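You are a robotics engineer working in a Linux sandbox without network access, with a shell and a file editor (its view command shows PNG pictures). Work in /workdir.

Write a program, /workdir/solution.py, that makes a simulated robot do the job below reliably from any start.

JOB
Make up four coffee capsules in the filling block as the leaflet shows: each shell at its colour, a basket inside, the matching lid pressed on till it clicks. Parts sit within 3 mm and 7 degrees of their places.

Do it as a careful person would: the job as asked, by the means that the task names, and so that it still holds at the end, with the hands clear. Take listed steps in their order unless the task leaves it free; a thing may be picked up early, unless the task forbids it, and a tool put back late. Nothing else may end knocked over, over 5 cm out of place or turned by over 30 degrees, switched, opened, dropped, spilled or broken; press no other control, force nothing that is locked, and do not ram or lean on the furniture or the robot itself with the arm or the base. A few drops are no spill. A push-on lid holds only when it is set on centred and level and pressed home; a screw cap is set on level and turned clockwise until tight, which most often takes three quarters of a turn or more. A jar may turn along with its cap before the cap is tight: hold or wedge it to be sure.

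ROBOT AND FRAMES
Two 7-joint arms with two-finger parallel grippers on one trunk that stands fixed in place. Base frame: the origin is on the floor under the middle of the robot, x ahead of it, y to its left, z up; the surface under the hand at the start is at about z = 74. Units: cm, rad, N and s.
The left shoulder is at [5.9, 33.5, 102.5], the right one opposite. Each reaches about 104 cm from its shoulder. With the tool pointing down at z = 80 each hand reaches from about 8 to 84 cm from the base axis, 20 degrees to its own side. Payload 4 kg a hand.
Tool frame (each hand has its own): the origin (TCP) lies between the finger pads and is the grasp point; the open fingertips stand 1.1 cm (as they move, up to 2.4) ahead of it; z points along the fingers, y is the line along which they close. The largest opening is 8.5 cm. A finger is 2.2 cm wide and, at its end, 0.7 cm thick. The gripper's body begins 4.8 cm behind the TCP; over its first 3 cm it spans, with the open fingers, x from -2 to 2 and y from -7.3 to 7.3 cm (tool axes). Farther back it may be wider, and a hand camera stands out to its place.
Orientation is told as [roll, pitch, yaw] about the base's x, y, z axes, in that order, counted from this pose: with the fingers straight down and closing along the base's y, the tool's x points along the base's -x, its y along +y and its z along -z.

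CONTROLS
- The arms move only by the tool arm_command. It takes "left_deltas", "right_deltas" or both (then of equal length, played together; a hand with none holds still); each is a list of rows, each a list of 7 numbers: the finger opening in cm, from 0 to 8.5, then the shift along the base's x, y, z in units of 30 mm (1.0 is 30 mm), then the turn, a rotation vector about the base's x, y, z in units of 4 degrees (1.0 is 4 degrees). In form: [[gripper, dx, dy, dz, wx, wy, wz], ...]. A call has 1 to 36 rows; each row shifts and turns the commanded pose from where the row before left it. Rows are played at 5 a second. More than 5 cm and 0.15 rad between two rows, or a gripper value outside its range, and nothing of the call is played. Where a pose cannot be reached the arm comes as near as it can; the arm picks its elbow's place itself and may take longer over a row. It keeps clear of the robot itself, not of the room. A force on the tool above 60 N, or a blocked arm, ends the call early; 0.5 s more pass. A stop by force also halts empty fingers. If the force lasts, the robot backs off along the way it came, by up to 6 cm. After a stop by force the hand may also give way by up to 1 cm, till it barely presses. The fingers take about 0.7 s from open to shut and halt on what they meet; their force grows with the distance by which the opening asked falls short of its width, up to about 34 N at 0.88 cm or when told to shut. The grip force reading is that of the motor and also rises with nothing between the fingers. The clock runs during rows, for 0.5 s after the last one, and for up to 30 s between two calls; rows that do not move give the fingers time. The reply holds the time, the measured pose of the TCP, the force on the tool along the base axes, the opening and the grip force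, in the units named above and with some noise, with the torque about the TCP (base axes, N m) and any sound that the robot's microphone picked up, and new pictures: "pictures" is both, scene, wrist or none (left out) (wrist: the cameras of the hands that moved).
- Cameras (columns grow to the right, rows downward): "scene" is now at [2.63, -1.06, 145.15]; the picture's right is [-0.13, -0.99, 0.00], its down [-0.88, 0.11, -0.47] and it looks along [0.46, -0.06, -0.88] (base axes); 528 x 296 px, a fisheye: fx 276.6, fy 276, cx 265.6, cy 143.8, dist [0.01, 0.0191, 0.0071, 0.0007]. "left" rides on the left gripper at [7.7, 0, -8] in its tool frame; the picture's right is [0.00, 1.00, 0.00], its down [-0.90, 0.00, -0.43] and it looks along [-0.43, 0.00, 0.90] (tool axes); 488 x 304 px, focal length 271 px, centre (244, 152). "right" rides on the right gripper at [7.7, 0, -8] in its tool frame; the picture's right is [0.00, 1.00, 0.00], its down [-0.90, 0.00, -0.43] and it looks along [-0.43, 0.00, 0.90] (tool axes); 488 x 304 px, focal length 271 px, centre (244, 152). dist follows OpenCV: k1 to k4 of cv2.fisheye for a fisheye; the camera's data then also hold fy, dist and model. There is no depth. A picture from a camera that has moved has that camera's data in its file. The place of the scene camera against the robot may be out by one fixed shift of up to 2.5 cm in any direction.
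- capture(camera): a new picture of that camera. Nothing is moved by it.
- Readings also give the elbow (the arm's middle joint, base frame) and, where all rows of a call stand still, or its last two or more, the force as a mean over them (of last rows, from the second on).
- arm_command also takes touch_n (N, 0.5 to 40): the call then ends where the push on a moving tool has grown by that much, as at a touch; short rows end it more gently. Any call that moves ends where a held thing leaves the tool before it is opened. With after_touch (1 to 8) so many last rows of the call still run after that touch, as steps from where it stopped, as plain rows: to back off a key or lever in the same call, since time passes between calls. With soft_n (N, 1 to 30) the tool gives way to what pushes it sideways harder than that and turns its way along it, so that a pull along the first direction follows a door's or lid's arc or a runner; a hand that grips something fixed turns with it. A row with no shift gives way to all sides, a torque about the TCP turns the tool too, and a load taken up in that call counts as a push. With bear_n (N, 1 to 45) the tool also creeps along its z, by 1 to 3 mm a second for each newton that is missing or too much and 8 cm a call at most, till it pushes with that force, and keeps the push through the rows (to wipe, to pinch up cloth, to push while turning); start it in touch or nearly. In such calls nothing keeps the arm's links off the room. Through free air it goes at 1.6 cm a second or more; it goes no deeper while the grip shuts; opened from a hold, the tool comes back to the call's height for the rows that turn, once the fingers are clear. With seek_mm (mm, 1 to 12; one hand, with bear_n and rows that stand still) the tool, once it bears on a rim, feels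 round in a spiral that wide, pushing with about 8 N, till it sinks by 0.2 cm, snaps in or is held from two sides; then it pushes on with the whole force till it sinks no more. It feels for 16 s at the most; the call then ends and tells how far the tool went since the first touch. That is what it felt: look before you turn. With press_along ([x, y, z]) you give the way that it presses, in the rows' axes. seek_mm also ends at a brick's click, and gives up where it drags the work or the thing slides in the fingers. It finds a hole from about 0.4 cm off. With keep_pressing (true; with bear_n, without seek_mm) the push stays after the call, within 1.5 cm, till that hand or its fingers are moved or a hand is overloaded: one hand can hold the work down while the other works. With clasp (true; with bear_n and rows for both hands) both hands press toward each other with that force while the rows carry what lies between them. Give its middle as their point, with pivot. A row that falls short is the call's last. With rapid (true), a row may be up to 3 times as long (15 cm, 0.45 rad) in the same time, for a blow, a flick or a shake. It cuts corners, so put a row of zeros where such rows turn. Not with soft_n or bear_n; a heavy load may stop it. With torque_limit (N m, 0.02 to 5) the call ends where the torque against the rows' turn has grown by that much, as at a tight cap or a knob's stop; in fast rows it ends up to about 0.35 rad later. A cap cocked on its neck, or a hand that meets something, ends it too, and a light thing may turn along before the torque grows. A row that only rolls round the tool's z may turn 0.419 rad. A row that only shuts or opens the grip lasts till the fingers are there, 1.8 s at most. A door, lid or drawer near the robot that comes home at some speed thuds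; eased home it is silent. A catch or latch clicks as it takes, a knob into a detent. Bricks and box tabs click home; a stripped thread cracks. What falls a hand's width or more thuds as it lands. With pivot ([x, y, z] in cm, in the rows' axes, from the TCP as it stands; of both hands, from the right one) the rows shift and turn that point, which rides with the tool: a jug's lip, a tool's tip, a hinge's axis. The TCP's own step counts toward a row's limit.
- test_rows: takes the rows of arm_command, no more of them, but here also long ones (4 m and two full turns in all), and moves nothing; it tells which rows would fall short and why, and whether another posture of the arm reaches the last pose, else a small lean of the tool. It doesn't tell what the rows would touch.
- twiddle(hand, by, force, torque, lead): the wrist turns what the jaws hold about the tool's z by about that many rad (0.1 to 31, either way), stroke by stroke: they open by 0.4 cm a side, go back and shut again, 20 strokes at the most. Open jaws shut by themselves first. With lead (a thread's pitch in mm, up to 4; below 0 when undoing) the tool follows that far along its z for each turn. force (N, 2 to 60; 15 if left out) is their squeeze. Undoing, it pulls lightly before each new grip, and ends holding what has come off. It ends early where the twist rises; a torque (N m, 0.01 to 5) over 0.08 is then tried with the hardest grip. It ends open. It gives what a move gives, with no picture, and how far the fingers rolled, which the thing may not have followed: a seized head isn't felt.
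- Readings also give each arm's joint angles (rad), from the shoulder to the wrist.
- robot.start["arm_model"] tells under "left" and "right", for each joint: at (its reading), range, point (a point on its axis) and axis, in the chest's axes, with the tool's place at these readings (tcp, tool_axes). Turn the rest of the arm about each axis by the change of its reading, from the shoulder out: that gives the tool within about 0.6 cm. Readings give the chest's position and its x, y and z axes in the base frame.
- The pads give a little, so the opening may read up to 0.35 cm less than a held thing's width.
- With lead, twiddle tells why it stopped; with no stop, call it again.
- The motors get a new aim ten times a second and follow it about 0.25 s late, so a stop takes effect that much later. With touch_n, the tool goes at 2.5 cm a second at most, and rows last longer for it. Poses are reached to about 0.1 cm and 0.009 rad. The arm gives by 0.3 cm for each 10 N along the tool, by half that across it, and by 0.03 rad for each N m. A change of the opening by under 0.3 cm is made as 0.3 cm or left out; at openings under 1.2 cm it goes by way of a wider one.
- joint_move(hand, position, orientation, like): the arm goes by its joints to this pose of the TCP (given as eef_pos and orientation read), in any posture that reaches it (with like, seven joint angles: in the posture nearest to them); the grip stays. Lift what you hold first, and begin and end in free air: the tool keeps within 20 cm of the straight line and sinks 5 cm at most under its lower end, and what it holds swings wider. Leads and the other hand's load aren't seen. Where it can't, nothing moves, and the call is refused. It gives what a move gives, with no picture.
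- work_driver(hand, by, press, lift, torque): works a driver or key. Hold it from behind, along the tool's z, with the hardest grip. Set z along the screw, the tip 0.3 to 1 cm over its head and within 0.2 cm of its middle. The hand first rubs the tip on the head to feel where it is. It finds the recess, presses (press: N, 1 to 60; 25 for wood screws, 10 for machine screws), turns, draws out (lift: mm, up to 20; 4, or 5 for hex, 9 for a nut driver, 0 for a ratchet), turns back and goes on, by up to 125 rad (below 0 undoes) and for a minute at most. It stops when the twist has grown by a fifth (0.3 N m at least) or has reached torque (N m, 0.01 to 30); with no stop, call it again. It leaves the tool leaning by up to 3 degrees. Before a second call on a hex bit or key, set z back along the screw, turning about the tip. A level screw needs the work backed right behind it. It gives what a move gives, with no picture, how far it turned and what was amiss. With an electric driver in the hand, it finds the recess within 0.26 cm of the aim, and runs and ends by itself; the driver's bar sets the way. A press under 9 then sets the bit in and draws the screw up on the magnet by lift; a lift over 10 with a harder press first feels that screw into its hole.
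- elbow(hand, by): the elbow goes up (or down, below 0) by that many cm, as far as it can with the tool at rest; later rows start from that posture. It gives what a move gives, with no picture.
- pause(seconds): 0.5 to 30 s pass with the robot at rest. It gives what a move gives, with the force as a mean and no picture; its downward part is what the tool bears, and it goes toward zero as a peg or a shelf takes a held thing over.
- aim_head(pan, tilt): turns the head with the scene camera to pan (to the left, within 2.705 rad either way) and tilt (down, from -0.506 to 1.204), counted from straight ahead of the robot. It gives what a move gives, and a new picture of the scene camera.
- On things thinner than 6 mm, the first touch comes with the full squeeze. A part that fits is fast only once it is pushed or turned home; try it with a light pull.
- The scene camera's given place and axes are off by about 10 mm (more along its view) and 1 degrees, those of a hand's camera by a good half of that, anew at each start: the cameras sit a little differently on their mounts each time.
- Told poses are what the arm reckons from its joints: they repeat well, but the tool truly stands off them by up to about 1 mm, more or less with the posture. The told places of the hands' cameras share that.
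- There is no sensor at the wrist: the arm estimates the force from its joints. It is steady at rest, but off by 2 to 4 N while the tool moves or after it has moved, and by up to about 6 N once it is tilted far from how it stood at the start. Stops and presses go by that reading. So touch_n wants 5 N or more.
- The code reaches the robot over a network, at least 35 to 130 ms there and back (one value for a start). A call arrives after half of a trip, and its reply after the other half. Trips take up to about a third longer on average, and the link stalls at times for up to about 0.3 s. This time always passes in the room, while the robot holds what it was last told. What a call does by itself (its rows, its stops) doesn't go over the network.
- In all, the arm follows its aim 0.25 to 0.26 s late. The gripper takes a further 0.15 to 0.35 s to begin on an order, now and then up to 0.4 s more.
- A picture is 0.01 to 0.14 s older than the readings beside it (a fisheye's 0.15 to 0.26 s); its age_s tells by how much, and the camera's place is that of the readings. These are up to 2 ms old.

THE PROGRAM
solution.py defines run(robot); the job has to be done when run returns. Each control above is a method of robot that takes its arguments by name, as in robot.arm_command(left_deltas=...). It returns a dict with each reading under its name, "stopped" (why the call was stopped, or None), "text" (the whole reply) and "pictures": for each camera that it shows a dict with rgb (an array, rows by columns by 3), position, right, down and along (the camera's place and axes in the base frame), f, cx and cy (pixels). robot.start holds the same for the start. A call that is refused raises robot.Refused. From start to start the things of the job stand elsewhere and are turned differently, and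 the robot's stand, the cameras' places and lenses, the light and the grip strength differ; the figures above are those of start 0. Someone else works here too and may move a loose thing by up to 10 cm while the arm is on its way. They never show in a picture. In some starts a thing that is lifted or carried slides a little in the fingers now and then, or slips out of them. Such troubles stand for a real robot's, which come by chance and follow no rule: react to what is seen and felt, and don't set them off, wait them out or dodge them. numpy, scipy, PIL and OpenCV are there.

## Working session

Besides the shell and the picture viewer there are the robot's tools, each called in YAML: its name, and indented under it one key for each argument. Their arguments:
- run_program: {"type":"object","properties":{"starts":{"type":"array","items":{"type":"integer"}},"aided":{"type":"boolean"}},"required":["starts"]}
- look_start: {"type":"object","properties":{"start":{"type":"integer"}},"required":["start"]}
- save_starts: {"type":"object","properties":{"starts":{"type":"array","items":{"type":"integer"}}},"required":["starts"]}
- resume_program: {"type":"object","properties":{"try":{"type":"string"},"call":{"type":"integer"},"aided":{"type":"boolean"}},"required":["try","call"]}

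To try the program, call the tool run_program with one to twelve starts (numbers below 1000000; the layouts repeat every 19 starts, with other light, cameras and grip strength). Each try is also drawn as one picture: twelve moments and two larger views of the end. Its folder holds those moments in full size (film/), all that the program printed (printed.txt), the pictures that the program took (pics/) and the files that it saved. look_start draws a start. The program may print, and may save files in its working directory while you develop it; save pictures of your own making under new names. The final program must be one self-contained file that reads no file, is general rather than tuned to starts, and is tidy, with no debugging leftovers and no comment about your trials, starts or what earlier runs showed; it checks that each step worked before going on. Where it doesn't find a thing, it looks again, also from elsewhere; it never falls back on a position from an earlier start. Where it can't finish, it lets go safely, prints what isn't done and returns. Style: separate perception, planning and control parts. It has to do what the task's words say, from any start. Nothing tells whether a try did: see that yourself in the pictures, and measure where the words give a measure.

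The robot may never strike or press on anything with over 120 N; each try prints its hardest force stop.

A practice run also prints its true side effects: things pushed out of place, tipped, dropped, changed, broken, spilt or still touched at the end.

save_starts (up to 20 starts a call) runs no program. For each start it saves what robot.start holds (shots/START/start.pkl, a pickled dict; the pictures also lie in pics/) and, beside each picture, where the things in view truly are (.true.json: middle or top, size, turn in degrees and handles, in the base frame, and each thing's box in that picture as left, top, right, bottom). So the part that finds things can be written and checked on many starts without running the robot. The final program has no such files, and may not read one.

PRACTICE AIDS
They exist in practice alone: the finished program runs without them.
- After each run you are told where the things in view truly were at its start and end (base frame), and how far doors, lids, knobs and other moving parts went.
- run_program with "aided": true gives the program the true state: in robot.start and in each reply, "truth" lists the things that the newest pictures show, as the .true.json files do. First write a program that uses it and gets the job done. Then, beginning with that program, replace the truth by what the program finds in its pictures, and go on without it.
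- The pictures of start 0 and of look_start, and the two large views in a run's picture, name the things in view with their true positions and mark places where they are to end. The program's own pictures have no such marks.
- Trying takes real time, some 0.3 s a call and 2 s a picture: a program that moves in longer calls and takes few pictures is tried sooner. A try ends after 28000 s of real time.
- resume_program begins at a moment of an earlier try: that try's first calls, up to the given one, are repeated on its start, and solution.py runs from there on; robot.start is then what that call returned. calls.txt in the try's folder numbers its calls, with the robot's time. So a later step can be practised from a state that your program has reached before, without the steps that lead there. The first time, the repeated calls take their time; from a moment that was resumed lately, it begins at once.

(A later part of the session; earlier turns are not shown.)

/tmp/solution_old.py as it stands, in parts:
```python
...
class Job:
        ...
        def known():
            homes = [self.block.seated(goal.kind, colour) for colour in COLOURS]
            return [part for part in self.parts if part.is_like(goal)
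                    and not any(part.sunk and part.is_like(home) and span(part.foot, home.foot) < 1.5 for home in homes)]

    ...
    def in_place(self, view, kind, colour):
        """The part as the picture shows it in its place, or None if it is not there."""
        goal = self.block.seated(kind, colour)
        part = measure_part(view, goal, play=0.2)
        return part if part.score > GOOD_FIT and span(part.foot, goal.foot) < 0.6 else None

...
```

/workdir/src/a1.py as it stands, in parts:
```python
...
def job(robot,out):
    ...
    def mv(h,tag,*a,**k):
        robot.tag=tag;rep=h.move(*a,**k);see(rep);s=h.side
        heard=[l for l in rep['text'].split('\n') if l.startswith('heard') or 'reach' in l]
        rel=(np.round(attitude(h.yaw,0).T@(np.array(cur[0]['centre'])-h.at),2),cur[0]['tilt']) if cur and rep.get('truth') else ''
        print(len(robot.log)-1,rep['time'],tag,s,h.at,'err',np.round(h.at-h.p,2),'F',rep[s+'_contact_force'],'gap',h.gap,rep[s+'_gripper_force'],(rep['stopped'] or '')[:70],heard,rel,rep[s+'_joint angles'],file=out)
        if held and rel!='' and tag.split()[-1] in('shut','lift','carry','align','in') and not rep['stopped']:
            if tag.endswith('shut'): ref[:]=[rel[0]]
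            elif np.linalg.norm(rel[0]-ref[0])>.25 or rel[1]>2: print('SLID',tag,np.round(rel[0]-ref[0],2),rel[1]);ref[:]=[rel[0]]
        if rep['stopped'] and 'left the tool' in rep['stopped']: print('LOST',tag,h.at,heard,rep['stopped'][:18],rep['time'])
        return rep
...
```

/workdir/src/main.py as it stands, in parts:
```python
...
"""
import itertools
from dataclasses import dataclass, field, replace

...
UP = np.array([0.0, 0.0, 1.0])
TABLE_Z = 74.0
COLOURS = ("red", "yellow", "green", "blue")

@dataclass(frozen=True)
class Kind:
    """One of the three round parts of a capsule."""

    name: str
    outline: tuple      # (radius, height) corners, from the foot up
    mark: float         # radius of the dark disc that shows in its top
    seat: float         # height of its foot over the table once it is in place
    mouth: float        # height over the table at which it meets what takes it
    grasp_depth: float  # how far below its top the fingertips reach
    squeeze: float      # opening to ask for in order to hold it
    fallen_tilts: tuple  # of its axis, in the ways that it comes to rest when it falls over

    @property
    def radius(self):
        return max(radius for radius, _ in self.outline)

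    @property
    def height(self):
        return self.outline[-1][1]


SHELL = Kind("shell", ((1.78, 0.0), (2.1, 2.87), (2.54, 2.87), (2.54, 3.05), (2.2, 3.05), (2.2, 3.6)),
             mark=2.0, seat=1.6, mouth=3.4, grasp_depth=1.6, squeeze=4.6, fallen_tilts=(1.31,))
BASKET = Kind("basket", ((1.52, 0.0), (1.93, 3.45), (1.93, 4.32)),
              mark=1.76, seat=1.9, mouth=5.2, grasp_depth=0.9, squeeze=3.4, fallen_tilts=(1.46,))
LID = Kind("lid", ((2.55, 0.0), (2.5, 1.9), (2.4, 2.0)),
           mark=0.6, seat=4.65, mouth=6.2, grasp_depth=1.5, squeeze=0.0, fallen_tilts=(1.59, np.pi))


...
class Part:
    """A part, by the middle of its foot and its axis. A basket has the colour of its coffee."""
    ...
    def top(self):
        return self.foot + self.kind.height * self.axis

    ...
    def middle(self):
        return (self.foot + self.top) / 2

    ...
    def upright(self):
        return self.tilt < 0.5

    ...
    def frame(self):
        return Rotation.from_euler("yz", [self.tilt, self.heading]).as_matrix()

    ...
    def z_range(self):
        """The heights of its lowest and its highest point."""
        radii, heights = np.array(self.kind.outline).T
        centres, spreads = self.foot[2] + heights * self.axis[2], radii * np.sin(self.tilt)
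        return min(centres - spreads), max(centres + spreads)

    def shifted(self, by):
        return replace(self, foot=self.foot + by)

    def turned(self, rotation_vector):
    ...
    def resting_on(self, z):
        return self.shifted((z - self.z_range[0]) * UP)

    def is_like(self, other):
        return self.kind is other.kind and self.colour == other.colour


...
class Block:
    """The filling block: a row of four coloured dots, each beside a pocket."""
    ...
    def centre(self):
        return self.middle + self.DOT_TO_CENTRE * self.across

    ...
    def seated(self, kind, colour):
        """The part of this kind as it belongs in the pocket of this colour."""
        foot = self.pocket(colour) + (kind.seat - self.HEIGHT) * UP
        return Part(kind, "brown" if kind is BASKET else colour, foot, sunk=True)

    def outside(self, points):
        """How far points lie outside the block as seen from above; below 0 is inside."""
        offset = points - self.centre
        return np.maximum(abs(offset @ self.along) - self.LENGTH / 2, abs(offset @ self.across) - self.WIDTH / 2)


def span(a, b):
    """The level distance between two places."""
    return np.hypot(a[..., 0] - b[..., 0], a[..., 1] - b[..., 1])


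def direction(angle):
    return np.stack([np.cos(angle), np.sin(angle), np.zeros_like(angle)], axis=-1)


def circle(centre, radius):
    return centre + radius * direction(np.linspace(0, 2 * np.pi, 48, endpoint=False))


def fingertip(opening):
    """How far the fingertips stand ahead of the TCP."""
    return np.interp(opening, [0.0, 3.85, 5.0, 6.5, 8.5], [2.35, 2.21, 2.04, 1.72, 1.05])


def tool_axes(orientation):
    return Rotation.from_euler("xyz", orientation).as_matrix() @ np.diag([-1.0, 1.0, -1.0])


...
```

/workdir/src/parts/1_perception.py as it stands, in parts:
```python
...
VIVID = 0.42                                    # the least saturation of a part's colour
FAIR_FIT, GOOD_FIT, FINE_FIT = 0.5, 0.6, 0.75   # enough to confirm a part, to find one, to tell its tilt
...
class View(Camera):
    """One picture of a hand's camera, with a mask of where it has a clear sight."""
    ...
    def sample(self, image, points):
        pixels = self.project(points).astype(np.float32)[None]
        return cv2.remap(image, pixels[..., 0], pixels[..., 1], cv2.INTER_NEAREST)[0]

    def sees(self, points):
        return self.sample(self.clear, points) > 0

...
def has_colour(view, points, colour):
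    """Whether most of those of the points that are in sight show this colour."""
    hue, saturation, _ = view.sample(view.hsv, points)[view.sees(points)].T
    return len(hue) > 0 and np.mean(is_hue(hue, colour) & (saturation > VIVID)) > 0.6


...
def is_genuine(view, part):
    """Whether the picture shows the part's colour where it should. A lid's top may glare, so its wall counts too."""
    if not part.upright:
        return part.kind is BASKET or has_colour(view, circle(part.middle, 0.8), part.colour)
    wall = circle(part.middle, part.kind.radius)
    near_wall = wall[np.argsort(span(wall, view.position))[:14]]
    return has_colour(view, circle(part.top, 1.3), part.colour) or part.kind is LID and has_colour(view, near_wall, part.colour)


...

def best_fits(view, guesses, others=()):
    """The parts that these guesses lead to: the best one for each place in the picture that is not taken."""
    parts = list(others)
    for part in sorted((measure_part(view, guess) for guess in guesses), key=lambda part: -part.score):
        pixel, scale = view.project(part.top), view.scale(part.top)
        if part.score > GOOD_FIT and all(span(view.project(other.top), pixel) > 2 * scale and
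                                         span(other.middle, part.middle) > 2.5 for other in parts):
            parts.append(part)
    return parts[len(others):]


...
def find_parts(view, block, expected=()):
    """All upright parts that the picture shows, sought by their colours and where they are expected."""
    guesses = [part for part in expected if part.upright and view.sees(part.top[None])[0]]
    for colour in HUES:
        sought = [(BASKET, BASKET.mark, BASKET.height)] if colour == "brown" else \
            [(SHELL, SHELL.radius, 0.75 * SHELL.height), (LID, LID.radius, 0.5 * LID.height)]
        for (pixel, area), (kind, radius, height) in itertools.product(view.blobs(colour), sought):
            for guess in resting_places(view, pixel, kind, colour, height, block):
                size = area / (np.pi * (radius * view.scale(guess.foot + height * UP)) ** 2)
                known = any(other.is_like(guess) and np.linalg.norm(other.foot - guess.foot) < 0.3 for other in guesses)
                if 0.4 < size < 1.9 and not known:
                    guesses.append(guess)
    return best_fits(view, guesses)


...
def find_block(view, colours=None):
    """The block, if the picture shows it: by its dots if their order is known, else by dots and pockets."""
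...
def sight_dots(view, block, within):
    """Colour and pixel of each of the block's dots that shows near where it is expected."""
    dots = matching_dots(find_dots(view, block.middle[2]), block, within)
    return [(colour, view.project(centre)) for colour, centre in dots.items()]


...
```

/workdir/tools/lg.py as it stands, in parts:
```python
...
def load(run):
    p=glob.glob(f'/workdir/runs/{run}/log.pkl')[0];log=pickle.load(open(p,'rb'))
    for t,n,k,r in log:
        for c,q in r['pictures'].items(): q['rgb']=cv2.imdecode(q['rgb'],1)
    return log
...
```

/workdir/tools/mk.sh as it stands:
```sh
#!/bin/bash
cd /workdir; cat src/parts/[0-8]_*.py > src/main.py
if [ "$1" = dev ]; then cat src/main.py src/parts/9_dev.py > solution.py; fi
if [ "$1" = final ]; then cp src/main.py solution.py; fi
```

```bash
cd /workdir && cat runs/01[34]_*/trace.txt | grep -v "^    " | sed -E 's/.*gap [-0-9.]+ [-0-9.]+ //' | sed -E 's/[0-9]+(\.[0-9]+)?/N/g' | sort | uniq -c | sort -rn | head -20
python - <<'E'
p='/workdir/src/parts/0_model.py';s=open(p).read()
old=s[s.index('    name: str\n'):s.index('    @property\n    def radius')]
new='''    name: str
    outline: tuple          # (radius, height) corners, from the foot up
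    mark: float             # radius of the dark disc that shows in its top
    seat: float             # height of its foot over the table once it is in place
    mouth: float            # height over the table at which it meets what takes it
    grasp_depth: float      # how far below its top the fingertips reach when it stands
    waist: float            # how far from its foot the fingers take it when it lies
    pinch: float            # by how much less than its width the fingers are asked to open
    fallen_tilts: tuple     # of its axis, in the ways that it comes to rest when it falls over

'''
s=s.replace(old,new)
s=s.replace("grasp_depth=1.6, squeeze=4.6,","grasp_depth=1.6, waist=2.9, pinch=0.48,").replace("grasp_depth=0.9, squeeze=3.4,","grasp_depth=0.9, waist=3.1, pinch=0.46,").replace("grasp_depth=1.5, squeeze=0.0, fallen_tilts=(1.59, np.pi))\n","grasp_depth=1.5, waist=1.0, pinch=1.3, fallen_tilts=(1.59, np.pi))\nKINDS = (SHELL, BASKET, LID)    # in the leaflet's order\n")
s=s.replace('''    def shifted(self, by):
        return replace(self, foot=self.foot + by)
''','''    def width(self, along):
        """Its size between fingers that close along this line."""
        return self.kind.height if abs(self.axis @ along) > 0.7 else 2 * self.kind.radius

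    def shifted(self, by):
        return replace(self, foot=self.foot + by)

    def centred_on(self, place):
        return self.shifted((place - self.middle) * [1, 1, 0])
''')
s=s.replace('''def span(a, b):''','''@dataclass
class Scene:
    """What is known of the table: the block, the parts as last seen, and where a hand has met trouble."""

    block: Block
    parts: list = field(default_factory=list)
    shunned: list = field(default_factory=list)

    def others(self, part):
        return [other for other in self.parts if span(other.middle, part.middle) > 2.5]

    def forget(self, part):
        self.parts = self.others(part)

    def note(self, seen):
        for part in seen:
            self.parts = [other for other in self.others(part) if part.kind is BASKET or not other.is_like(part)]
        self.parts += seen

    def candidates(self, goal):
        """The known parts that could serve for a goal: upright ones first, then the nearest."""
        homes = [self.block.seated(goal.kind, colour) for colour in COLOURS]
        taken = [home.foot for home in homes if home.is_like(goal) and span(home.foot, goal.foot) > 1]
        free = [part for part in self.parts
                if part.is_like(goal) and not (part.sunk and any(span(part.foot, home) < 1.5 for home in taken))]
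        return sorted(free, key=lambda part: (0, span(part.foot, goal.foot)) if part.upright else (1, -part.score))


def span(a, b):''')
open(p,'w').write(s)

p='/workdir/src/parts/1_perception.py';s=open(p).read()
s=s.replace('''    if not part.upright:
        return part.kind is BASKET or has_colour(view, circle(part.middle, 0.8), part.colour)
''','''    if not part.upright:
        body = circle(part.middle, 0.8)
        return np.median(view.sample(view.hsv, body)[:, 1]) < VIVID if part.kind is BASKET else has_colour(view, body, part.colour)
''')
s=s.replace("key=lambda part: -part.score):\n        pixel, scale","key=lambda part: -part.score - 0.1 * part.upright):\n        pixel, scale")
s=s.replace('''"""All upright parts that the picture shows, sought by their colours and where they are expected."""
    guesses = [part for part in expected if part.upright and view.sees(part.top[None])[0]]''','''"""The parts that the picture shows: those that are where they are expected, and any others that are upright."""
    guesses = [part for part in expected if view.sees(part.top[None])[0]]''')
open(p,'w').write(s)
E
cat > src/parts/2_planning.py <<'E'
# ======================================================================================
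# Planning
# ======================================================================================

OUTWARD = {"left": 1, "right": -1}
SHOULDERS = {side: np.array([5.9, 33.5 * sign, 102.5]) for side, sign in OUTWARD.items()}
WRIST_TO_TCP = 30.95
ARM_REACH = (27.0, 72.0)            # from the shoulder to the wrist
TURNS = np.arange(0.3, 3.5, 0.1)    # of the hand, outward from the arm's bearing
SIDEWAYS = (1.0, 2.1)               # the turns at which the hand can lean far both ways
LEANS = (0.0, 0.1, 0.2, 0.3, -0.1, -0.2)
FAR_LEANS = (0.6, -0.97)            # as far as the camera and the gripper's body stay off the table
CARRY_HEIGHT = 7.5                  # of a carried part's foot over the table
LOOK_HEIGHT = 12.0                  # of the TCP over the table, for close looks and for travel


@dataclass(frozen=True, eq=False)
class Pose:
    """A place of the TCP, with the hand turned by yaw and its fingers tipped forward by lean."""

    position: np.ndarray
    yaw: float
    lean: float = 0.0

    @property
    def axes(self):
        return Rotation.from_euler("yz", [-self.lean, self.yaw]).as_matrix() @ np.diag([-1.0, 1.0, -1.0])

    def shifted(self, by):
        return replace(self, position=self.position + by)

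    def at_height(self, z):
        return self.shifted((z - self.position[2]) * UP)


@dataclass(frozen=True, eq=False)
class Plan:
    """Which hand moves a part, and its poses where it takes the part and where it lets go."""

    side: str
    pick: Pose
    place: Pose


def bearing(side, point):
    return np.arctan2(point[1] - SHOULDERS[side][1], point[0] - SHOULDERS[side][0])


def yaw_at(side, point, turn):
    return bearing(side, point) + OUTWARD[side] * turn


def turn_at(side, point, yaw):
    return OUTWARD[side] * (yaw - bearing(side, point))


def nearest_angle(angle, near, period=2 * np.pi):
    return angle + period * np.round((near - angle) / period)


def stretch(side, pose):
    return np.linalg.norm(pose.position - WRIST_TO_TCP * pose.axes[:, 2] - SHOULDERS[side])


def in_reach(side, pose):
    return ARM_REACH[0] < stretch(side, pose) < ARM_REACH[1]


def easy_pose(side, place, height, turn=0.3, lean=0.0):
    """A pose at this height over the table and at this place, or as near to it as the arm reaches."""
    outward = direction(bearing(side, place))
    pose = Pose(np.append(place[:2], TABLE_Z + height), yaw_at(side, place, turn), lean)
    nearby = (pose.shifted(by * outward) for by in sorted(range(-50, 30, 2), key=abs))
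    return next((each for each in nearby if in_reach(side, each)), pose)


def parking_pose(side):
    return easy_pose(side, [36.0, 48.0 * OUTWARD[side]], 26)


def lookouts(side):
    """High poses that between them show this hand's side of the table, starting at its middle."""
    places = [(40, 4), (38, 24), (56, 24), (56, 42), (28, 40), (24, 12), (56, 4)]
    return [easy_pose(side, [x, y * OUTWARD[side]], 36) for x, y in places]


def lookout_over(side, place):
    """A pose that shows the table for a good hand's width round this place."""
    return easy_pose(side, place - 4 * direction(bearing(side, place)), 26)


def calibration_poses(side, block):
    """Poses over the block, turned and raised so that they tell the camera's mount from the block's place."""
    views = [(0, 22, 0.5, 0.0), (-7, 10, 0.4, 0.0), (7, 12, 0.4, 0.3), (0, 18, 1.4, 0.0),
             (0, 22, 2.3, 0.0), (0, 20, 3.2, 0.0), (4, 11, 3.2, 0.0)]
    return [easy_pose(side, block.middle + along * block.along, *rest) for along, *rest in views]


def approach_opening(part, pose):
    return part.width(pose.axes[:, 1]) + 1.4


def grasp_pose(part, yaw, lean):
    kind, pose = part.kind, Pose(part.middle, yaw, lean)
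    _, closing, forward = pose.axes.T
    if not part.lying:
        tips = (kind.height / 2 - kind.grasp_depth + 0.8 * abs(np.sin(lean))) * UP
    else:
        tips = (kind.waist - kind.height / 2) * np.cross(closing, np.cross(part.axis, closing)) + 0.8 * forward
    return pose.shifted(tips - fingertip(part.width(closing)) * forward)


def pressing_pose(lid, yaw, lean):
    """The pose in which the lowest edge of the shut fingertips meets the middle of a lid."""
    tips = Pose(lid.top, yaw, lean)
    return tips.shifted(-tips.axes @ [1.1 * np.sign(lean), 0.0, fingertip(0.0)])


def hand_points(opening):
    """Points on the fingers, the gripper's body, its camera and the wrist, in the tool frame."""
    half, tip = opening / 2, fingertip(opening)
    section = [(half, tip), (half + 0.8, tip), (half + 1.2, tip - 2.0), (half + 2.4, tip - 3.7), (7.3, -4.8), (0.0, -4.8)]
    gripper = [(x, sign * y, z) for y, z in section for x in (-1.1, 0.0, 1.1) for sign in (-1, 1)]
    camera = list(itertools.product((5.0, 7.5, 10.0), (-2.5, 0.0, 2.5), (-6.0,)))
    wrist = list(itertools.product((-4.0, 4.0), (-3.0, 0.0, 3.0), (-9.0, -13.0)))
    return np.array(gripper + camera + wrist)


def clearance(pose, part, scene):
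    """The least gap between the open hand at a part and whatever else stands there or may stand there."""
    block, points = scene.block, pose.position + hand_points(approach_opening(part, pose)) @ pose.axes.T
    capsules = [block.seated(LID, colour) for colour in COLOURS]
    gaps = [np.maximum(span(points, other.middle) - other.kind.radius - 0.6 * other.lying, points[:, 2] - other.z_range[1])
            for other in scene.parts + capsules if span(other.middle, part.middle) > 2.5]
    if block.outside(part.middle) > 0:
        gaps.append(np.maximum(block.outside(points), points[:, 2] - block.middle[2]))
    leaflet_foot = max(part.middle[0], block.centre[0] + 12) + part.kind.radius + 2
    gaps.append(leaflet_foot + 0.3 * (points[:, 2] - block.table_z) - points[:, 0])
    return np.min(gaps)


def grasp_cost(side, pose, part, scene):
    """How awkward it is for a hand to be at a part in this pose; infinite where the arm falls short."""
    if not (in_reach(side, pose) and in_reach(side, pose.at_height(TABLE_Z + LOOK_HEIGHT))):
        return np.inf
    crowding = max(0.0, 0.8 - clearance(pose, part, scene))
    troubles = sum(hand == side and span(other.position, pose.position) < 4 and abs(other.yaw - pose.yaw) < 0.35
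                   for hand, other in scene.shunned)
    return 8 * crowding + 2 * troubles + 0.5 * abs(turn_at(side, part.middle, pose.yaw) - 0.5) + 0.03 * stretch(side, pose)


def best_grasp(side, lean, part, scene):
    """Cost and pose of the best way for this hand to hold a part where it is."""
    yaws = yaw_at(side, part.middle, TURNS)
    if part.lying:
        square = nearest_angle(part.heading, yaws, np.pi / 2)
        yaws = square[abs(square - yaws) <= 0.05]
    poses = [grasp_pose(part, yaw, lean) for yaw in yaws]
    return min(((grasp_cost(side, pose, part, scene), pose) for pose in poses), key=lambda option: option[0])


def cheapest(options):
    return min((option for option in options if np.isfinite(option[0])), key=lambda option: option[0], default=(0, None))[1]


def plan_transfer(part, goal, scene):
    """The best plan to take a part to a goal with one lean, so that it does not tilt; None if there is none."""
    options = []
    for side, lean in itertools.product(OUTWARD, LEANS):
        (pick_cost, pick), (place_cost, place) = (best_grasp(side, lean, end, scene) for end in (part, goal))
        options.append((pick_cost + place_cost + 6 * abs(lean), Plan(side, pick, place)))
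    return cheapest(options)


def plan_righting(part, scene):
    """A plan to swing a fallen part a quarter turn toward upright on the spot; None if it lies badly for that."""
    swing, options = min(part.tilt, np.pi / 2), []
    for side, (first, last) in itertools.product(OUTWARD, itertools.permutations(FAR_LEANS)):
        yaw = yaw_at(side, part.middle, np.mean(SIDEWAYS))
        if part.lying:
            yaw = nearest_angle(part.heading + np.pi * (first > last), yaw)
        pick = grasp_pose(part, yaw, first * swing / abs(first - last))
        place = replace(pick, lean=last * swing / abs(first - last))
        if SIDEWAYS[0] < turn_at(side, part.middle, yaw) < SIDEWAYS[1] and clearance(pick, part, scene) > 0.5:
            cost = sum(grasp_cost(side, pose, part, scene) for pose in (pick, place))
            options.append((cost if clearance(place, part, scene) > 0.5 else np.inf, Plan(side, pick, place)))
    return cheapest(options)


def route(start, end, block):
    """Places on the way that lead a carried part round the block and into it from a long side."""
    if block.outside(start) < 0 or block.outside(end) > 0:
        return []
    lane = block.WIDTH / 2 + 3.5
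    sideways = (start - block.centre) @ block.across
    edge = block.centre + np.copysign(lane, sideways) * block.across
    abreast = [edge + ((place - edge) @ block.along) * block.along for place in (start, end)]
    return abreast if abs(sideways) < lane - 2 and span(*abreast) > 4 else abreast[1:]


def free_spot(side, near, scene):
    """A place on the bare table before the block, with room round it, that this hand reaches with ease."""
    def worth(spot):
        room = min([span(spot, other.middle) for other in scene.parts] + [scene.block.outside(spot) + 3, 14.0])
        return room - 0.04 * span(spot, near)

    grid = itertools.product(range(35, 50, 2), range(0, 31, 2))
    return max((np.array([x, y * OUTWARD[side], TABLE_Z]) for x, y in grid), key=worth)


def resting_yaw(side, spot, part, yaw):
    """The yaw at which to put down a part that is held at this yaw: such that one that lies can be righted there."""
    if not part.lying:
        return yaw_at(side, spot, 0.5)
    wanted = yaw + yaw_at(side, spot, np.mean(SIDEWAYS)) - part.heading
    return nearest_angle(wanted, yaw_at(side, spot, np.mean(TURNS)), np.pi)


E
cat > src/parts/3_control.py <<'E'
# ======================================================================================
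# Control
# ======================================================================================

ROW_SHIFT, ROW_TURN, MOST_ROWS = 3.0, np.radians(4), 36
FREE_STEP, CARRY_STEP, FINE_STEP, TURN_STEP = 3.0, 1.3, 0.3, 0.12   # for each row
TOUCH_FORCE = 6.0
EASY_JOINTS = [-0.5, 0.5, -1.1, 1.5, 0.5, 1.4, 2.45]


class Setback(Exception):
    """A step did not work as meant; it may well work when begun afresh."""


class Blocked(Setback):
    """A hand did not get where it was to go."""


class Hand:
    """One arm with its gripper and camera, and the part that it holds."""

    def __init__(self, robot, side):
        self.robot, self.side = robot, side
        self.reply = robot.start
        self.mount = np.zeros(6)    # how the camera's shift and turn differ from what the robot tells
        self.opening = 8.5          # as asked of the fingers
        self.yaw = 0.0              # as last read, counted on beyond half a turn
        self.load = None            # the held part, in the tool frame
        self.clicks = 0             # heard while this hand worked

    # ---- readings

    @property
    def gap(self):
        return self.reply[f"{self.side}_finger_gap"]

    @property
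    def position(self):
        return np.array(self.reply[f"{self.side}_eef_pos"])

    @property
    def axes(self):
        return tool_axes(self.reply[f"{self.side}_orientation"])

    @property
    def pose(self):
        return Pose(self.position, self.yaw, np.arcsin(-self.axes[2, 0]))

    def call(self, control, **arguments):
        try:
            self.reply = control(**arguments)
        except self.robot.Refused as refusal:
            raise Blocked(f"the robot refused: {refusal}") from refusal
        self.yaw = nearest_angle(np.arctan2(-self.axes[0, 1], self.axes[1, 1]), self.yaw)
        sounds = [line for line in self.reply["text"].splitlines() if line.startswith("heard")]
        self.clicks += any("snap" in sound or "click" in sound for sound in sounds)

    def look(self):
        self.play(np.zeros((1, 6)), pictures="wrist")
        return View(self.reply, self.side, self.mount)

    # ---- moves

    def play(self, rows, **options):
        """Play rows of shifts and turns, until something stops them."""
        for first in range(0, len(rows), MOST_ROWS // 2 if len(rows) > MOST_ROWS else MOST_ROWS):
            pass

    def move(self, pose, step, **options):
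        """Go straight from where the hand is to a pose, until something stops it."""
        start, end = (np.r_[each.position, each.yaw, each.lean] for each in (self.pose, pose))
        count = max(np.linalg.norm((end - start)[:3]) / step, np.linalg.norm((end - start)[3:]) / TURN_STEP, 1)
        poses = [Pose(values[:3], *values[3:]) for values in np.linspace(start, end, int(np.ceil(count)) + 1)]
        frames = Rotation.from_matrix([self.axes] + [each.axes for each in poses[1:]])
        shifts = np.diff([each.position for each in poses], axis=0)
        self.play(np.c_[shifts / ROW_SHIFT, (frames[1:] * frames[:-1].inv()).as_rotvec() / ROW_TURN], **options)

    def go(self, pose):
        """Go to a pose through free air, and make sure of being there with the load, if any."""
        for _ in range(3):
            self.move(pose, CARRY_STEP if self.load else FREE_STEP)
            self.check_load()
            turn = Rotation.from_matrix(pose.axes @ self.axes.T).magnitude()
            if np.linalg.norm(self.position - pose.position) < 0.4 and turn < 0.025:
                return
            if self.reply["stopped"] and "left the tool" not in self.reply["stopped"]:
                break
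        raise Blocked(f"the {self.side} hand did not get to {np.round(pose.position)}")

    def lower(self, pose):
        """Go gently to a pose until something is touched; gives the height that is left."""
        self.move(pose, FINE_STEP, touch_n=TOUCH_FORCE)
        return self.position[2] - pose.position[2]

    def rise(self, z):
        if self.position[2] < z - 0.5:
            self.go(self.pose.at_height(z))

    def press_down(self, force):
        self.play(np.zeros((8, 6)), bear_n=force, press_along=[0, 0, -1])

    def unfold(self):
        """Bring the arm from whatever posture it has into one with room in all joints."""
        position = [44.0, 28.0 * OUTWARD[self.side], TABLE_Z + 34]
        with contextlib.suppress(Blocked):
            self.call(self.robot.joint_move, hand=self.side, position=position, orientation=[0, 0, 0], like=EASY_JOINTS)

    # ---- the fingers and their load

    def set_opening(self, opening):
        self.opening = opening
        self.play(np.zeros((3, 6)))

    def grip(self, part):
        closing = self.axes[:, 1]
        self.set_opening(part.width(closing) - part.kind.pinch)
        self.note_load(part.shifted(((self.position - part.middle) @ closing) * closing))
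        self.check_load()

    def release(self):
        width, self.load = self.held.width(self.axes[:, 1]), None
        self.set_opening(width + 1.0)

    def note_load(self, part):
        self.load = Part(part.kind, part.colour, (part.foot - self.position) @ self.axes, part.axis @ self.axes)

    def check_load(self):
        if self.load and self.gap < self.opening + 0.3 * self.load.kind.pinch:
            name, self.load = self.load.kind.name, None
            raise Setback(f"the {name} is not between the fingers")

    @property
    def held(self):
        """The held part where it is now."""
        return replace(self.load, foot=self.position + self.axes @ self.load.foot, axis=self.axes @ self.load.axis)

    def pose_holding(self, middle, yaw, lean=None):
        """The pose that has the held part's middle at this place; with no lean given, the part is upright."""
        pose = Pose(middle, yaw, np.arctan2(-self.load.axis[0], -self.load.axis[2]) if lean is None else lean)
        return pose.shifted(-pose.axes @ self.load.middle)


E
python - <<'E'
p='/workdir/src/parts/3_control.py';s=open(p).read()
old=s[s.index("        for first in range(0, len(rows), MOST_ROWS // 2"):s.index("    def move(self")]
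new='''        for batch in np.array_split(rows, np.ceil(len(rows) / MOST_ROWS)):
            deltas = [[float(value) for value in (self.opening, *row)] for row in batch]
            self.yaw += batch[:, 5].sum() * ROW_TURN / 2    # so that the reading is less than half a turn from it
            self.call(self.robot.arm_command, **{f"{self.side}_deltas": deltas}, **options)
            if self.reply["stopped"]:
                return

'''
s=s.replace(old,new);open(p,'w').write(s)
p='/workdir/src/parts/0_model.py';s=open(p).read()
s=s.replace("import itertools\n","import contextlib\nimport itertools\n");open(p,'w').write(s)
E
cat > src/parts/4_job.py <<'E'
# ======================================================================================
# The job
# ======================================================================================

ROUNDS, TRIES = 2, 10
PRESS_FORCES = (30.0, 40.0)
TRAVEL_Z = TABLE_Z + LOOK_HEIGHT


class GiveUp(Exception):
    """Trying the same again will not help."""


class Job:
    """Runs the steps of the leaflet with one hand at a time, while the other one waits aside."""

    def __init__(self, robot):
        self.hands = {side: Hand(robot, side) for side in OUTWARD}
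        self.hand = self.hands["left"]
        self.scene = Scene(block=None)
        self.strayed = None     # a part that was being handled, about where it was last
        self.done = set()       # of (kind, colour)
        self.clicked = set()    # the colours of the lids that were heard to click

    @property
    def block(self):
        return self.scene.block

    def run(self):
        self.prepare()
        for _, kind, colour in itertools.product(range(ROUNDS), KINDS, self.block.colours):
            earlier = {(other, colour) for other in KINDS[:KINDS.index(kind)]}
            if (kind, colour) not in self.done and earlier <= self.done:
                self.complete(kind, colour)

    def finish(self):
        self.let_go()
        with contextlib.suppress(Setback):
            self.park()
        missing = [f"{kind.name} of the {colour} capsule" for kind in KINDS for colour in COLOURS
                   if (kind, colour) not in self.done]
        print("not done: " + ", ".join(missing) if missing else "all four capsules are made up")

    # ---- getting about and looking round

    def travel(self, side, pose, opening=8.5):
        """Take an empty hand over everything on the table to a pose."""
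        if side != self.hand.side:
            self.park()
            self.hand = self.hands[side]
        self.hand.rise(TRAVEL_Z)
        self.hand.opening = opening
        self.hand.go(pose)

    def park(self):
        self.travel(self.hand.side, parking_pose(self.hand.side))

    def look(self, sought=None):
        """Take a picture and note the parts in it, with any fallen ones like the sought one; gives both."""
        view = self.hand.look()
        seen = find_parts(view, self.block, self.scene.parts)
        if sought:
            seen += find_fallen(view, sought, seen, self.block)
        self.scene.note(seen)
        return view, seen

    def all_lookouts(self):
        sides = sorted(OUTWARD, key=lambda side: side != self.hand.side)
        return [(side, pose) for side in sides for pose in lookouts(side)]

    def prepare(self):
        """Find the block, learn how each hand's camera sits, and look over the table."""
        for hand in self.hands.values():
            hand.unfold()
        self.hands["right"].go(parking_pose("right"))
        self.locate_block()
        for side in OUTWARD:
            self.calibrate_camera(side)
            for pose in lookouts(side)[1:3]:
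                self.travel(side, pose)
                self.look()

    def locate_block(self):
        for side, pose in 2 * self.all_lookouts():
            self.travel(side, pose)
            block = find_block(self.hand.look(), self.block and self.block.colours)
            if block:
                self.scene.block = block
                return
        raise GiveUp("the filling block was not found")

    def calibrate_camera(self, side):
        for _ in range(4):
            sightings = []
            for pose in calibration_poses(side, self.block):
                with contextlib.suppress(Blocked):
                    self.travel(side, pose)
                view = self.hand.look()
                sightings.append((view.picture, sight_dots(view, self.block, within=3.0)))
            if sum(len(dots) >= 2 for _, dots in sightings) >= 4:
                mount, block, misfit = calibrate(sightings, self.block)
                if misfit < 0.6:
                    self.hand.mount, self.scene.block = mount, block
                    return
            self.locate_block()
        raise GiveUp(f"the {side} camera did not see the block's dots well enough")

    def choose_part(self, goal, views):
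        """A part for this goal and a plan to pick it up. Goes on through the views while none is known."""
        if self.strayed:
            strayed, self.strayed = self.strayed, None
            self.travel(self.hand.side, lookout_over(self.hand.side, strayed.middle))
            self.look(strayed)
        while True:
            for part in self.scene.candidates(goal):
                plan = plan_transfer(part, goal if part.upright else part, self.scene)
                if plan:
                    return part, plan
            if not views:
                raise GiveUp("it was not found within reach")
            self.travel(*views.pop(0))
            self.look(goal)

    # ---- one step of the leaflet

    def complete(self, kind, colour):
        """Bring one part into its place, beginning afresh after each setback."""
        views = 2 * self.all_lookouts()
        for _ in range(TRIES):
            clicks = self.count_clicks()
            try:
                self.attempt(kind, colour, views)
                self.done.add((kind, colour))
                return
            except (Setback, GiveUp) as trouble:
                print(f"{kind.name} of the {colour} capsule: {trouble}")
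                if kind is LID and self.count_clicks() > clicks:
                    self.clicked.add(colour)
                if isinstance(trouble, Blocked):
                    self.scene.shunned.append((self.hand.side, self.hand.pose))
                self.let_go()
                if isinstance(trouble, GiveUp):
                    return

    def count_clicks(self):
        return sum(hand.clicks for hand in self.hands.values())

    def attempt(self, kind, colour, views):
        clicks, goal = self.count_clicks(), self.block.seated(kind, colour)
        part, plan = self.choose_part(goal, views)
        if not part.upright:
            self.stand_up(part, plan)
            raise Setback("it had fallen over")
        view = self.look_at_pocket(plan)
        if not in_place(view, goal):
            if span(part.foot, goal.foot) < 2 * kind.radius:
                self.pick(part, plan)
                raise Setback("it sat askew")
            goal = self.exact_goal(view, kind, colour)
            self.pick(part, plan)
            self.put(goal, plan.place.yaw)
            view = self.look_at_pocket(plan)
        if kind is LID:
            lid = self.confirm(view, goal)
            self.press(lid, plan.place, lambda: colour in self.clicked or self.count_clicks() > clicks)
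            view = self.look_at_pocket(plan)
        self.confirm(view, goal)

    def look_at_pocket(self, plan):
        self.travel(plan.side, plan.place.at_height(TRAVEL_Z), 2 * LID.radius + 1.4)
        return self.look()[0]

    def confirm(self, view, goal):
        part = in_place(view, goal)
        self.strayed = None if part else goal
        if not part:
            raise Setback("it is not seen in its place")
        return part

    def exact_goal(self, view, kind, colour):
        """The part's place, centred on what is to take it as the picture shows that."""
        goal, block_in_place = self.block.seated(kind, colour), sight_dots(view, self.block, within=0.4)
        earlier = KINDS[KINDS.index(kind) - 1]
        taker = None if kind is SHELL else in_place(view, self.block.seated(earlier, colour))
        if taker:
            return goal.centred_on(taker.middle)
        if not block_in_place:
            self.locate_block()
            self.calibrate_camera(self.hand.side)
            raise Setback("the block was not where it was seen")
        if kind is SHELL:
            return goal
        self.done.discard((earlier, colour))
        raise GiveUp(f"the {earlier.name} is no longer in its place")

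    # ---- handling a part

    def pick(self, part, plan):
        """Close in on a part under the camera's eye and grip it."""
        self.travel(plan.side, plan.pick.at_height(TRAVEL_Z), approach_opening(part, plan.pick))
        hand, self.strayed = self.hand, part
        seen = [other for other in self.look()[1] if other.is_like(part) and other.axis @ part.axis > 0.9
                and span(other.middle, part.middle) < 1.5]
        self.scene.forget(part)
        if not seen:
            raise Setback("it is no longer where it was seen")
        part = seen[0]
        grasp = refined_grasp(plan, part, self.scene)
        hand.opening = approach_opening(part, grasp)
        hand.go(grasp.at_height(TRAVEL_Z))
        hand.go(grasp.shifted((part.kind.grasp_depth + 0.8 + 2.0 * part.lying) * UP))
        part = self.still_there(part)
        if hand.lower(grasp_pose(part, grasp.yaw, grasp.lean)) > 0.3:
            raise Blocked("the fingers met something on the way down")
        hand.grip(self.still_there(part))

    def still_there(self, part):
        seen = measure_part(self.hand.look(), part)
        if seen.score < FAIR_FIT or span(seen.middle, part.middle) > 0.4:
            raise Setback("it has moved")
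        return seen

    def carry(self, end, yaw):
        """Lift the held part and take it to the air above a place."""
        hand, side, lean = self.hand, self.hand.side, self.hand.pose.lean
        part = hand.held
        places = [part.middle] + route(part.middle, end, self.block) + [end]
        turns = np.linspace(turn_at(side, part.middle, hand.yaw), turn_at(side, end, yaw), len(places))
        z = part.middle[2] + max(TABLE_Z + CARRY_HEIGHT - part.z_range[0], 0.0)
        try:
            for index, (place, turn) in enumerate(zip(places, turns)):
                pose = hand.pose_holding(np.append(place[:2], z), yaw_at(side, place, turn), lean)
                if index in (0, len(places) - 1) or in_reach(side, pose):
                    hand.go(pose)
        finally:
            self.strayed = part.centred_on(hand.position)

    def put(self, goal, yaw):
        """Carry the held part to its place in the block, set it in and let go."""
        hand, kind = self.hand, goal.kind
        self.carry(goal.middle, yaw)
        hover = goal.middle + (kind.mouth - kind.seat + 0.6) * UP
        for _ in range(3):
            self.line_up(hover, yaw)
            if hand.lower(hand.pose_holding(goal.middle, yaw)) < 0.35:
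                hand.release()
                return
            hand.go(hand.pose_holding(hover, yaw))
        raise Blocked("it does not go in")

    def line_up(self, middle, yaw):
        """Bring the held part upright to a place, looking each time at how it sits, as it may have slid."""
        hand = self.hand
        for _ in range(5):
            view = hand.look()
            hand.check_load()
            seen = measure_held(view, hand.held, hand.axes[:, 1])
            if seen.score < FAIR_FIT:
                raise Setback("it does not sit straight in the fingers")
            hand.note_load(seen)
            if span(seen.middle, middle) < 0.07 and abs(seen.middle[2] - middle[2]) < 0.3 and seen.tilt < 0.03:
                return
            hand.go(hand.pose_holding(middle, yaw))

    def press(self, lid, pose, has_clicked):
        """Press a lid that lies on its capsule till it has clicked; one that will not is taken off again."""
        hand, touch = self.hand, pressing_pose(lid, pose.yaw, pose.lean)
        hand.set_opening(0.0)
        hand.go(touch.shifted(1.0 * UP))
        hand.move(touch.shifted(-0.1 * UP), FINE_STEP)
        for force in PRESS_FORCES:
            hand.press_down(force)
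            if has_clicked():
                return
        self.pick(lid, Plan(hand.side, pose, pose))
        raise Setback("it did not click")

    def stand_up(self, part, plan):
        """Swing a fallen part toward upright; where it lies badly for that, move it to a better spot first."""
        righting = plan_righting(part, self.scene)
        self.pick(part, righting or plan)
        if righting:
            self.put_down(part.middle, self.hand.yaw, righting.place.lean)
        else:
            self.set_aside()

    def set_aside(self):
        hand = self.hand
        spot = free_spot(hand.side, hand.position, self.scene)
        self.put_down(spot, resting_yaw(hand.side, spot, hand.held, hand.yaw), None if hand.held.upright else hand.pose.lean)

    def put_down(self, spot, yaw, lean):
        """Carry the held part to a spot, turn the hand to this lean and set the part on the table."""
        hand = self.hand
        self.carry(spot, yaw)
        hand.go(hand.pose_holding(hand.held.middle, yaw, lean))
        resting = hand.held.resting_on(TABLE_Z)
        hand.lower(hand.pose.shifted(resting.foot - hand.held.foot - 0.2 * UP))
        hand.release()
        self.scene.note([resting])

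    def let_go(self):
        """Put down whatever is held: on a free spot, or failing that straight below."""
        hand = self.hand
        for _ in range(2):
            with contextlib.suppress(Setback):
                if hand.load:
                    self.set_aside()
        if hand.load:
            hand.lower(hand.pose.shifted((TABLE_Z - hand.held.z_range[0]) * UP))
            hand.release()


def run(robot):
    job = Job(robot)
    try:
        job.run()
    except (Setback, GiveUp) as trouble:
        print(f"stopped: {trouble}")
    finally:
        job.finish()
E
python - <<'E'
p='/workdir/src/parts/1_perception.py';s=open(p).read()
s=s.replace('''def best_fits(view''','''def in_place(view, goal):
    """The part as the picture shows it at its goal, or None if it is not there."""
    part = measure_part(view, goal, play=0.2)
    return part if part.score > FAIR_FIT and span(part.foot, goal.foot) < 0.6 else None


def best_fits(view''');open(p,'w').write(s)
p='/workdir/src/parts/2_planning.py';s=open(p).read()
s=s.replace('''def cheapest(options):''','''def refined_grasp(plan, part, scene):
    """The planned grasp, suited to the part and its neighbours as they are seen from close by."""
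    if part.upright:
        cost, pose = best_grasp(plan.side, plan.pick.lean, part, scene)
        if np.isfinite(cost):
            return pose
    yaw = nearest_angle(part.heading, plan.pick.yaw, np.pi / 2) if part.lying else plan.pick.yaw
    return grasp_pose(part, yaw, plan.pick.lean)


def cheapest(options):''');open(p,'w').write(s)
E
cat > src/parts/9_dev.py <<'E'


# ---------------- development tail ----------------
import pickle, sys, time as _time, traceback
class Rec:
    def __init__(s,robot): s.r=robot;s.start=robot.start;s.Refused=robot.Refused;s.log=[];s.job=None;s.out=open('trace.txt','w');s.truth=[];s.keep('start',{},robot.start)
    def keep(s,name,kw,rep):
        f=sys._getframe(2);st=[];what=''
        while f:
            n=f.f_code.co_name
            if n=='complete':what=f.f_locals['colour']+' '+f.f_locals['kind'].name
            if 'self' in f.f_locals and n not in('play','move','run','complete','attempt','f','call'):st.append(n)
            f=f.f_back
        tag=(what+' '+'/'.join(st[::-1][-3:])).strip()
        r=dict(rep);r['pictures']={c:{**p,'rgb':cv2.imencode('.png',p['rgb'])[1]} for c,p in rep.get('pictures',{}).items()}
        if s.job: r['dev']=dict(mounts={k:h.mount for k,h in s.job.hands.items()},block=s.job.block and (s.job.block.middle,s.job.block.heading,s.job.block.colours))
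        if rep.get('truth'): s.truth=rep['truth']
        s.log.append((tag,name,kw,r))
        side='left' if 'left_deltas' in kw or kw.get('hand')=='left' else 'right'
        if name!='start':
            notes=[l[:90] for l in rep['text'].split('\n') if l.startswith('heard') or 'reach' in l]
            print(len(s.log)-1,rep['time'],tag,side[0],rep[side+'_eef_pos'],rep[side+'_orientation'],'F',rep[side+'_contact_force'],'gap',rep[side+'_finger_gap'],rep[side+'_gripper_force'],(rep['stopped'] or '')[:70],notes or '',file=s.out,flush=True)
    def __getattr__(s,name):
        def f(**kw):
            rep=getattr(s.r,name)(**kw);s.keep(name,kw,rep);return rep
        return f
_run,_Job,_measure,_held,_find,_fallen,_cal,_lower=run,Job,measure_part,measure_held,find_parts,find_fallen,calibrate,Hand.lower
def run(robot):
    global Job,measure_part,measure_held,find_parts,find_fallen,calibrate,print
    rec=Rec(robot);KN={'shell':SHELL,'lid':LID,'basket':BASKET};np.set_printoptions(precision=2,suppress=True,linewidth=200)
    import builtins
    def print(*a,**k):
        builtins.print(*a,**k)
        if 'file' not in k: builtins.print('    !!',*a,file=rec.out)
    def Job(r):
        rec.job=_Job(r)
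        if 'HOOK' in globals(): HOOK(rec.job)
        return rec.job
    def tell(who,guess,p,k):
        t=[t for t in rec.truth if t['name'].endswith(guess.kind.name) and np.linalg.norm(t['centre']-guess.middle)<1.5]
        print('    M',who,guess.kind.name,'score %.2f'%p.score,'moved',p.middle-guess.middle,'tilt %.1f'%np.degrees(p.tilt),*(['err',p.middle-t[0]['centre'],t[0]['tilt']] if t else []),file=rec.out)
        rec.log[-1][3].setdefault('meas',[]).append((who,guess.kind.name,guess.colour,guess.foot,guess.sunk,k,guess.axis));return p
    def measure_part(view,guess,**k):
        p=_measure(view,guess,**k);who=sys._getframe(1).f_code.co_name
        return p if who in('<genexpr>','<listcomp>','find_parts') else tell(who,guess,p,k)
    def measure_held(view,guess,a): return tell('held',guess,_held(view,guess,a),{})
    def show(c,P):
        print('    '+c,[f'{p.colour[:2]}.{p.kind.name[0]} {p.middle.round(1)} {p.score:.2f}'+('' if p.upright else f' t{np.degrees(p.tilt):.0f} h{np.degrees(p.heading):.0f}') for p in P],file=rec.out);return P
    def find_parts(*a): return show('P',_find(*a))
    def find_fallen(*a): return show('F',_fallen(*a))
    def lower(self,pose):
        left=_lower(self,pose);print('    L %.2f'%left,self.load and self.load.kind.name,file=rec.out);return left
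    Hand.lower=lower
    def calibrate(s,b):
        m,b,e=_cal(s,b);print('    C',[len(d) for _,d in s],m[:3],m[3:]*100,b.centre,np.degrees(b.heading).round(1),round(e,2),file=rec.out);return m,b,e
    t0=_time.process_time()
    try: _run(rec)
    finally:
        print('calls',len(rec.log),'sim',rec.log[-1][3]['time'],'cpu',round(_time.process_time()-t0));pickle.dump(rec.log,open('log.pkl','wb'));rec.out.close()
E
tools/mk.sh dev && python -c "
import solution as S,numpy as np,time
b=S.Block(np.array([56.,10,77.4]),-1.6,S.COLOURS);sc=S.Scene(b)
sc.note([S.Part(S.SHELL,'red',np.array([64.7,36.4,74])),S.Part(S.LID,'red',np.array([48,-16.4,74]))])
t=time.time();p=S.plan_transfer(sc.parts[0],b.seated(S.SHELL,'red'),sc);print(p,time.time()-t)
for h in np.arange(0,6.3,.5):
    q=S.Part(S.BASKET,'brown',np.array([40.,15,76]),np.sin(1.46)*S.direction(h)+np.cos(1.46)*S.UP).resting_on(74)
    r=S.plan_righting(q,sc);print(h,r and (r.side,r.pick.position.round(1),round(r.pick.yaw,2),round(r.pick.lean,2),round(r.place.lean,2)),S.plan_transfer(q,q,sc).pick.yaw.round(2))
"; python -m pyflakes src/main.py 2>&1 | head
```

```text
   4094  
     43 stopped in row N (right hand): the force on the tool changed by as muc 
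     31  ['heard: snap']
     13 stopped in row N (left hand): the force on the tool changed by as much 
      3 stopped in row N (right hand): the force on the tool changed by as mu 
      1 stopped in row N (right hand): the held thing left the tool; the comma 
      1 stopped in row N (left hand): the held thing left the tool; the comman 
      1 stopped in row N (left hand): the force on the tool changed by as muc 
Plan(side='left', pick=Pose(position=array([64.7       , 36.4       , 78.02293333]), yaw=np.float64(0.5492797971324093), lean=0.0), place=Pose(position=array([59.87698092, 21.14154473, 79.62293333]), yaw=np.float64(0.5749215960104681), lean=0.0)) 0.47658395767211914
0.0 None 0.0
0.5 None 0.5
1.0 ('left', array([42.3, 18.5, 76.8]), np.float64(1.0), np.float64(-0.9), np.float64(0.56)) 1.0
1.5 ('left', array([40.3, 19.2, 76.8]), np.float64(1.5), np.float64(-0.9), np.float64(0.56)) -0.07
2.0 None 0.43
2.5 ('right', array([36.9, 17.3, 77.1]), np.float64(-0.64), np.float64(0.56), np.float64(-0.9)) 0.93
3.0 ('right', array([36.2, 15.5, 77.1]), np.float64(-0.14), np.float64(0.56), np.float64(-0.9)) -0.14
3.5 None 0.36
4.0 ('left', array([37.5, 12.1, 77.1]), np.float64(0.86), np.float64(0.56), np.float64(-0.9)) 0.86
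4.5 ('left', array([39.2, 11.3, 77.1]), np.float64(1.36), np.float64(0.56), np.float64(-0.9)) -0.21
5.0 None 0.29
5.5 ('right', array([43. , 12. , 76.8]), np.float64(-0.78), np.float64(-0.9), np.float64(0.56)) 0.79
6.0 None 1.29
python3.13: No module named pyflakes
```

```bash
cd /workdir && python - <<'E'
p='src/parts/3_control.py';s=open(p).read()
s=s.replace("ROW_SHIFT, ROW_TURN, MOST_ROWS = 3.0, np.radians(4), 36\n","ROW_SHIFT, ROW_TURN = 3.0, np.radians(4)\n")
s=s.replace("TOUCH_FORCE = 6.0\n","MOST_ROWS = 24      # so that one call turns a hand by less than half a turn\nTOUCH_FORCE = 6.0\n")
s=s.replace("            self.yaw += batch[:, 5].sum() * ROW_TURN / 2    # so that the reading is less than half a turn from it\n","")
s=s.replace("        self.reply = robot.start\n","")
s=s.replace("        self.clicks = 0             # heard while this hand worked\n","        self.clicked = False        # a click was heard while this hand worked\n        self.read(robot.start)\n")
old=s[s.index("    def call(self"):s.index("    def look(self)")]
new='''    def read(self, reply):
        self.reply = reply
        self.yaw = nearest_angle(np.arctan2(-self.axes[0, 1], self.axes[1, 1]), self.yaw)
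        sounds = [line for line in reply["text"].splitlines() if line.startswith("heard")]
        self.clicked |= any("snap" in sound or "click" in sound for sound in sounds)

    def call(self, control, **arguments):
        try:
            self.read(control(**arguments))
        except self.robot.Refused as refusal:
            raise Blocked(f"the robot refused: {refusal}") from refusal

'''
s=s.replace(old,new);open(p,'w').write(s)
p='src/parts/4_job.py';s=open(p).read()
s=s.replace("        self.clicked = set()    # the colours of the lids that were heard to click\n","")
s=s.replace('''        for _ in range(TRIES):
            clicks = self.count_clicks()
''','''        for hand in self.hands.values():
            hand.clicked = False
        for _ in range(TRIES):
''')
s=s.replace('''                if kind is LID and self.count_clicks() > clicks:
                    self.clicked.add(colour)
''','')
s=s.replace('''    def count_clicks(self):
        return sum(hand.clicks for hand in self.hands.values())

''','')
s=s.replace("clicks, goal = self.count_clicks(), self.block.seated(kind, colour)","goal = self.block.seated(kind, colour)")
s=s.replace('''            lid = self.confirm(view, goal)
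            self.press(lid, plan.place, lambda: colour in self.clicked or self.count_clicks() > clicks)
''','''            self.press(self.confirm(view, goal), plan.place)
''')
s=s.replace("def press(self, lid, pose, has_clicked):","def press(self, lid, pose):").replace("if has_clicked():","if any(each.clicked for each in self.hands.values()):")
open(p,'w').write(s)
E
tools/mk.sh dev; python -c "import solution"
```

```text
(no output)
```

run_program:
  starts: [6]
  aided: true

```text
start 6: the program ran to its end; ended at 547 s after 344 calls; force stops 0; side effects: none; picture: runs/016_start6/film.png
truly, at the start (base frame, cm): filling block middle [57.3, 13.0, 75.7], turned 94.0 degrees; red capsule shell middle [63.9, 36.7, 75.8], turned 20.0 degrees; filled coffee basket middle [71.7, 27.3, 76.2], turned -102.0 degrees; yellow capsule shell middle [51.3, 36.6, 75.8], turned 86.0 degrees; filled coffee basket middle [69.8, 20.2, 76.2], turned -54.0 degrees; green capsule shell middle [72.2, 48.3, 75.8], turned 111.0 degrees; filled coffee basket middle [67.9, 7.6, 76.2], turned -40.0 degrees; blue capsule shell middle [37.1, 40.5, 75.8], turned 139.0 degrees; filled coffee basket middle [73.0, -1.2, 76.2], turned -170.0 degrees; red capsule lid middle [53.4, -10.9, 75.0], turned 85.0 degrees; yellow capsule lid middle [47.7, -18.7, 75.0], turned -33.0 degrees; green capsule lid middle [45.9, 6.3, 75.0], turned -30.0 degrees; blue capsule lid middle [63.5, -13.0, 75.0], turned -36.0 degrees; leaflet middle [89.5, 15.2, 87.3], turned -96.0 degrees
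truly, at the end (base frame, cm): filling block middle [57.3, 13.0, 75.7], turned 94.0 degrees; yellow capsule shell middle [57.2, 9.3, 77.4], turned 92.0 degrees; green capsule shell middle [56.8, 16.8, 77.4], turned 112.0 degrees; blue capsule shell middle [56.2, 24.2, 77.4], turned 134.0 degrees; red capsule lid middle [57.7, 1.8, 79.6], turned 94.0 degrees; yellow capsule lid middle [57.2, 9.3, 79.6], turned -12.0 degrees; green capsule lid middle [56.8, 16.8, 79.8], turned -13.0 degrees; blue capsule lid middle [56.2, 24.2, 79.6], turned 16.0 degrees
all four capsules are made up
calls 345 sim 546.8 cpu 34
```

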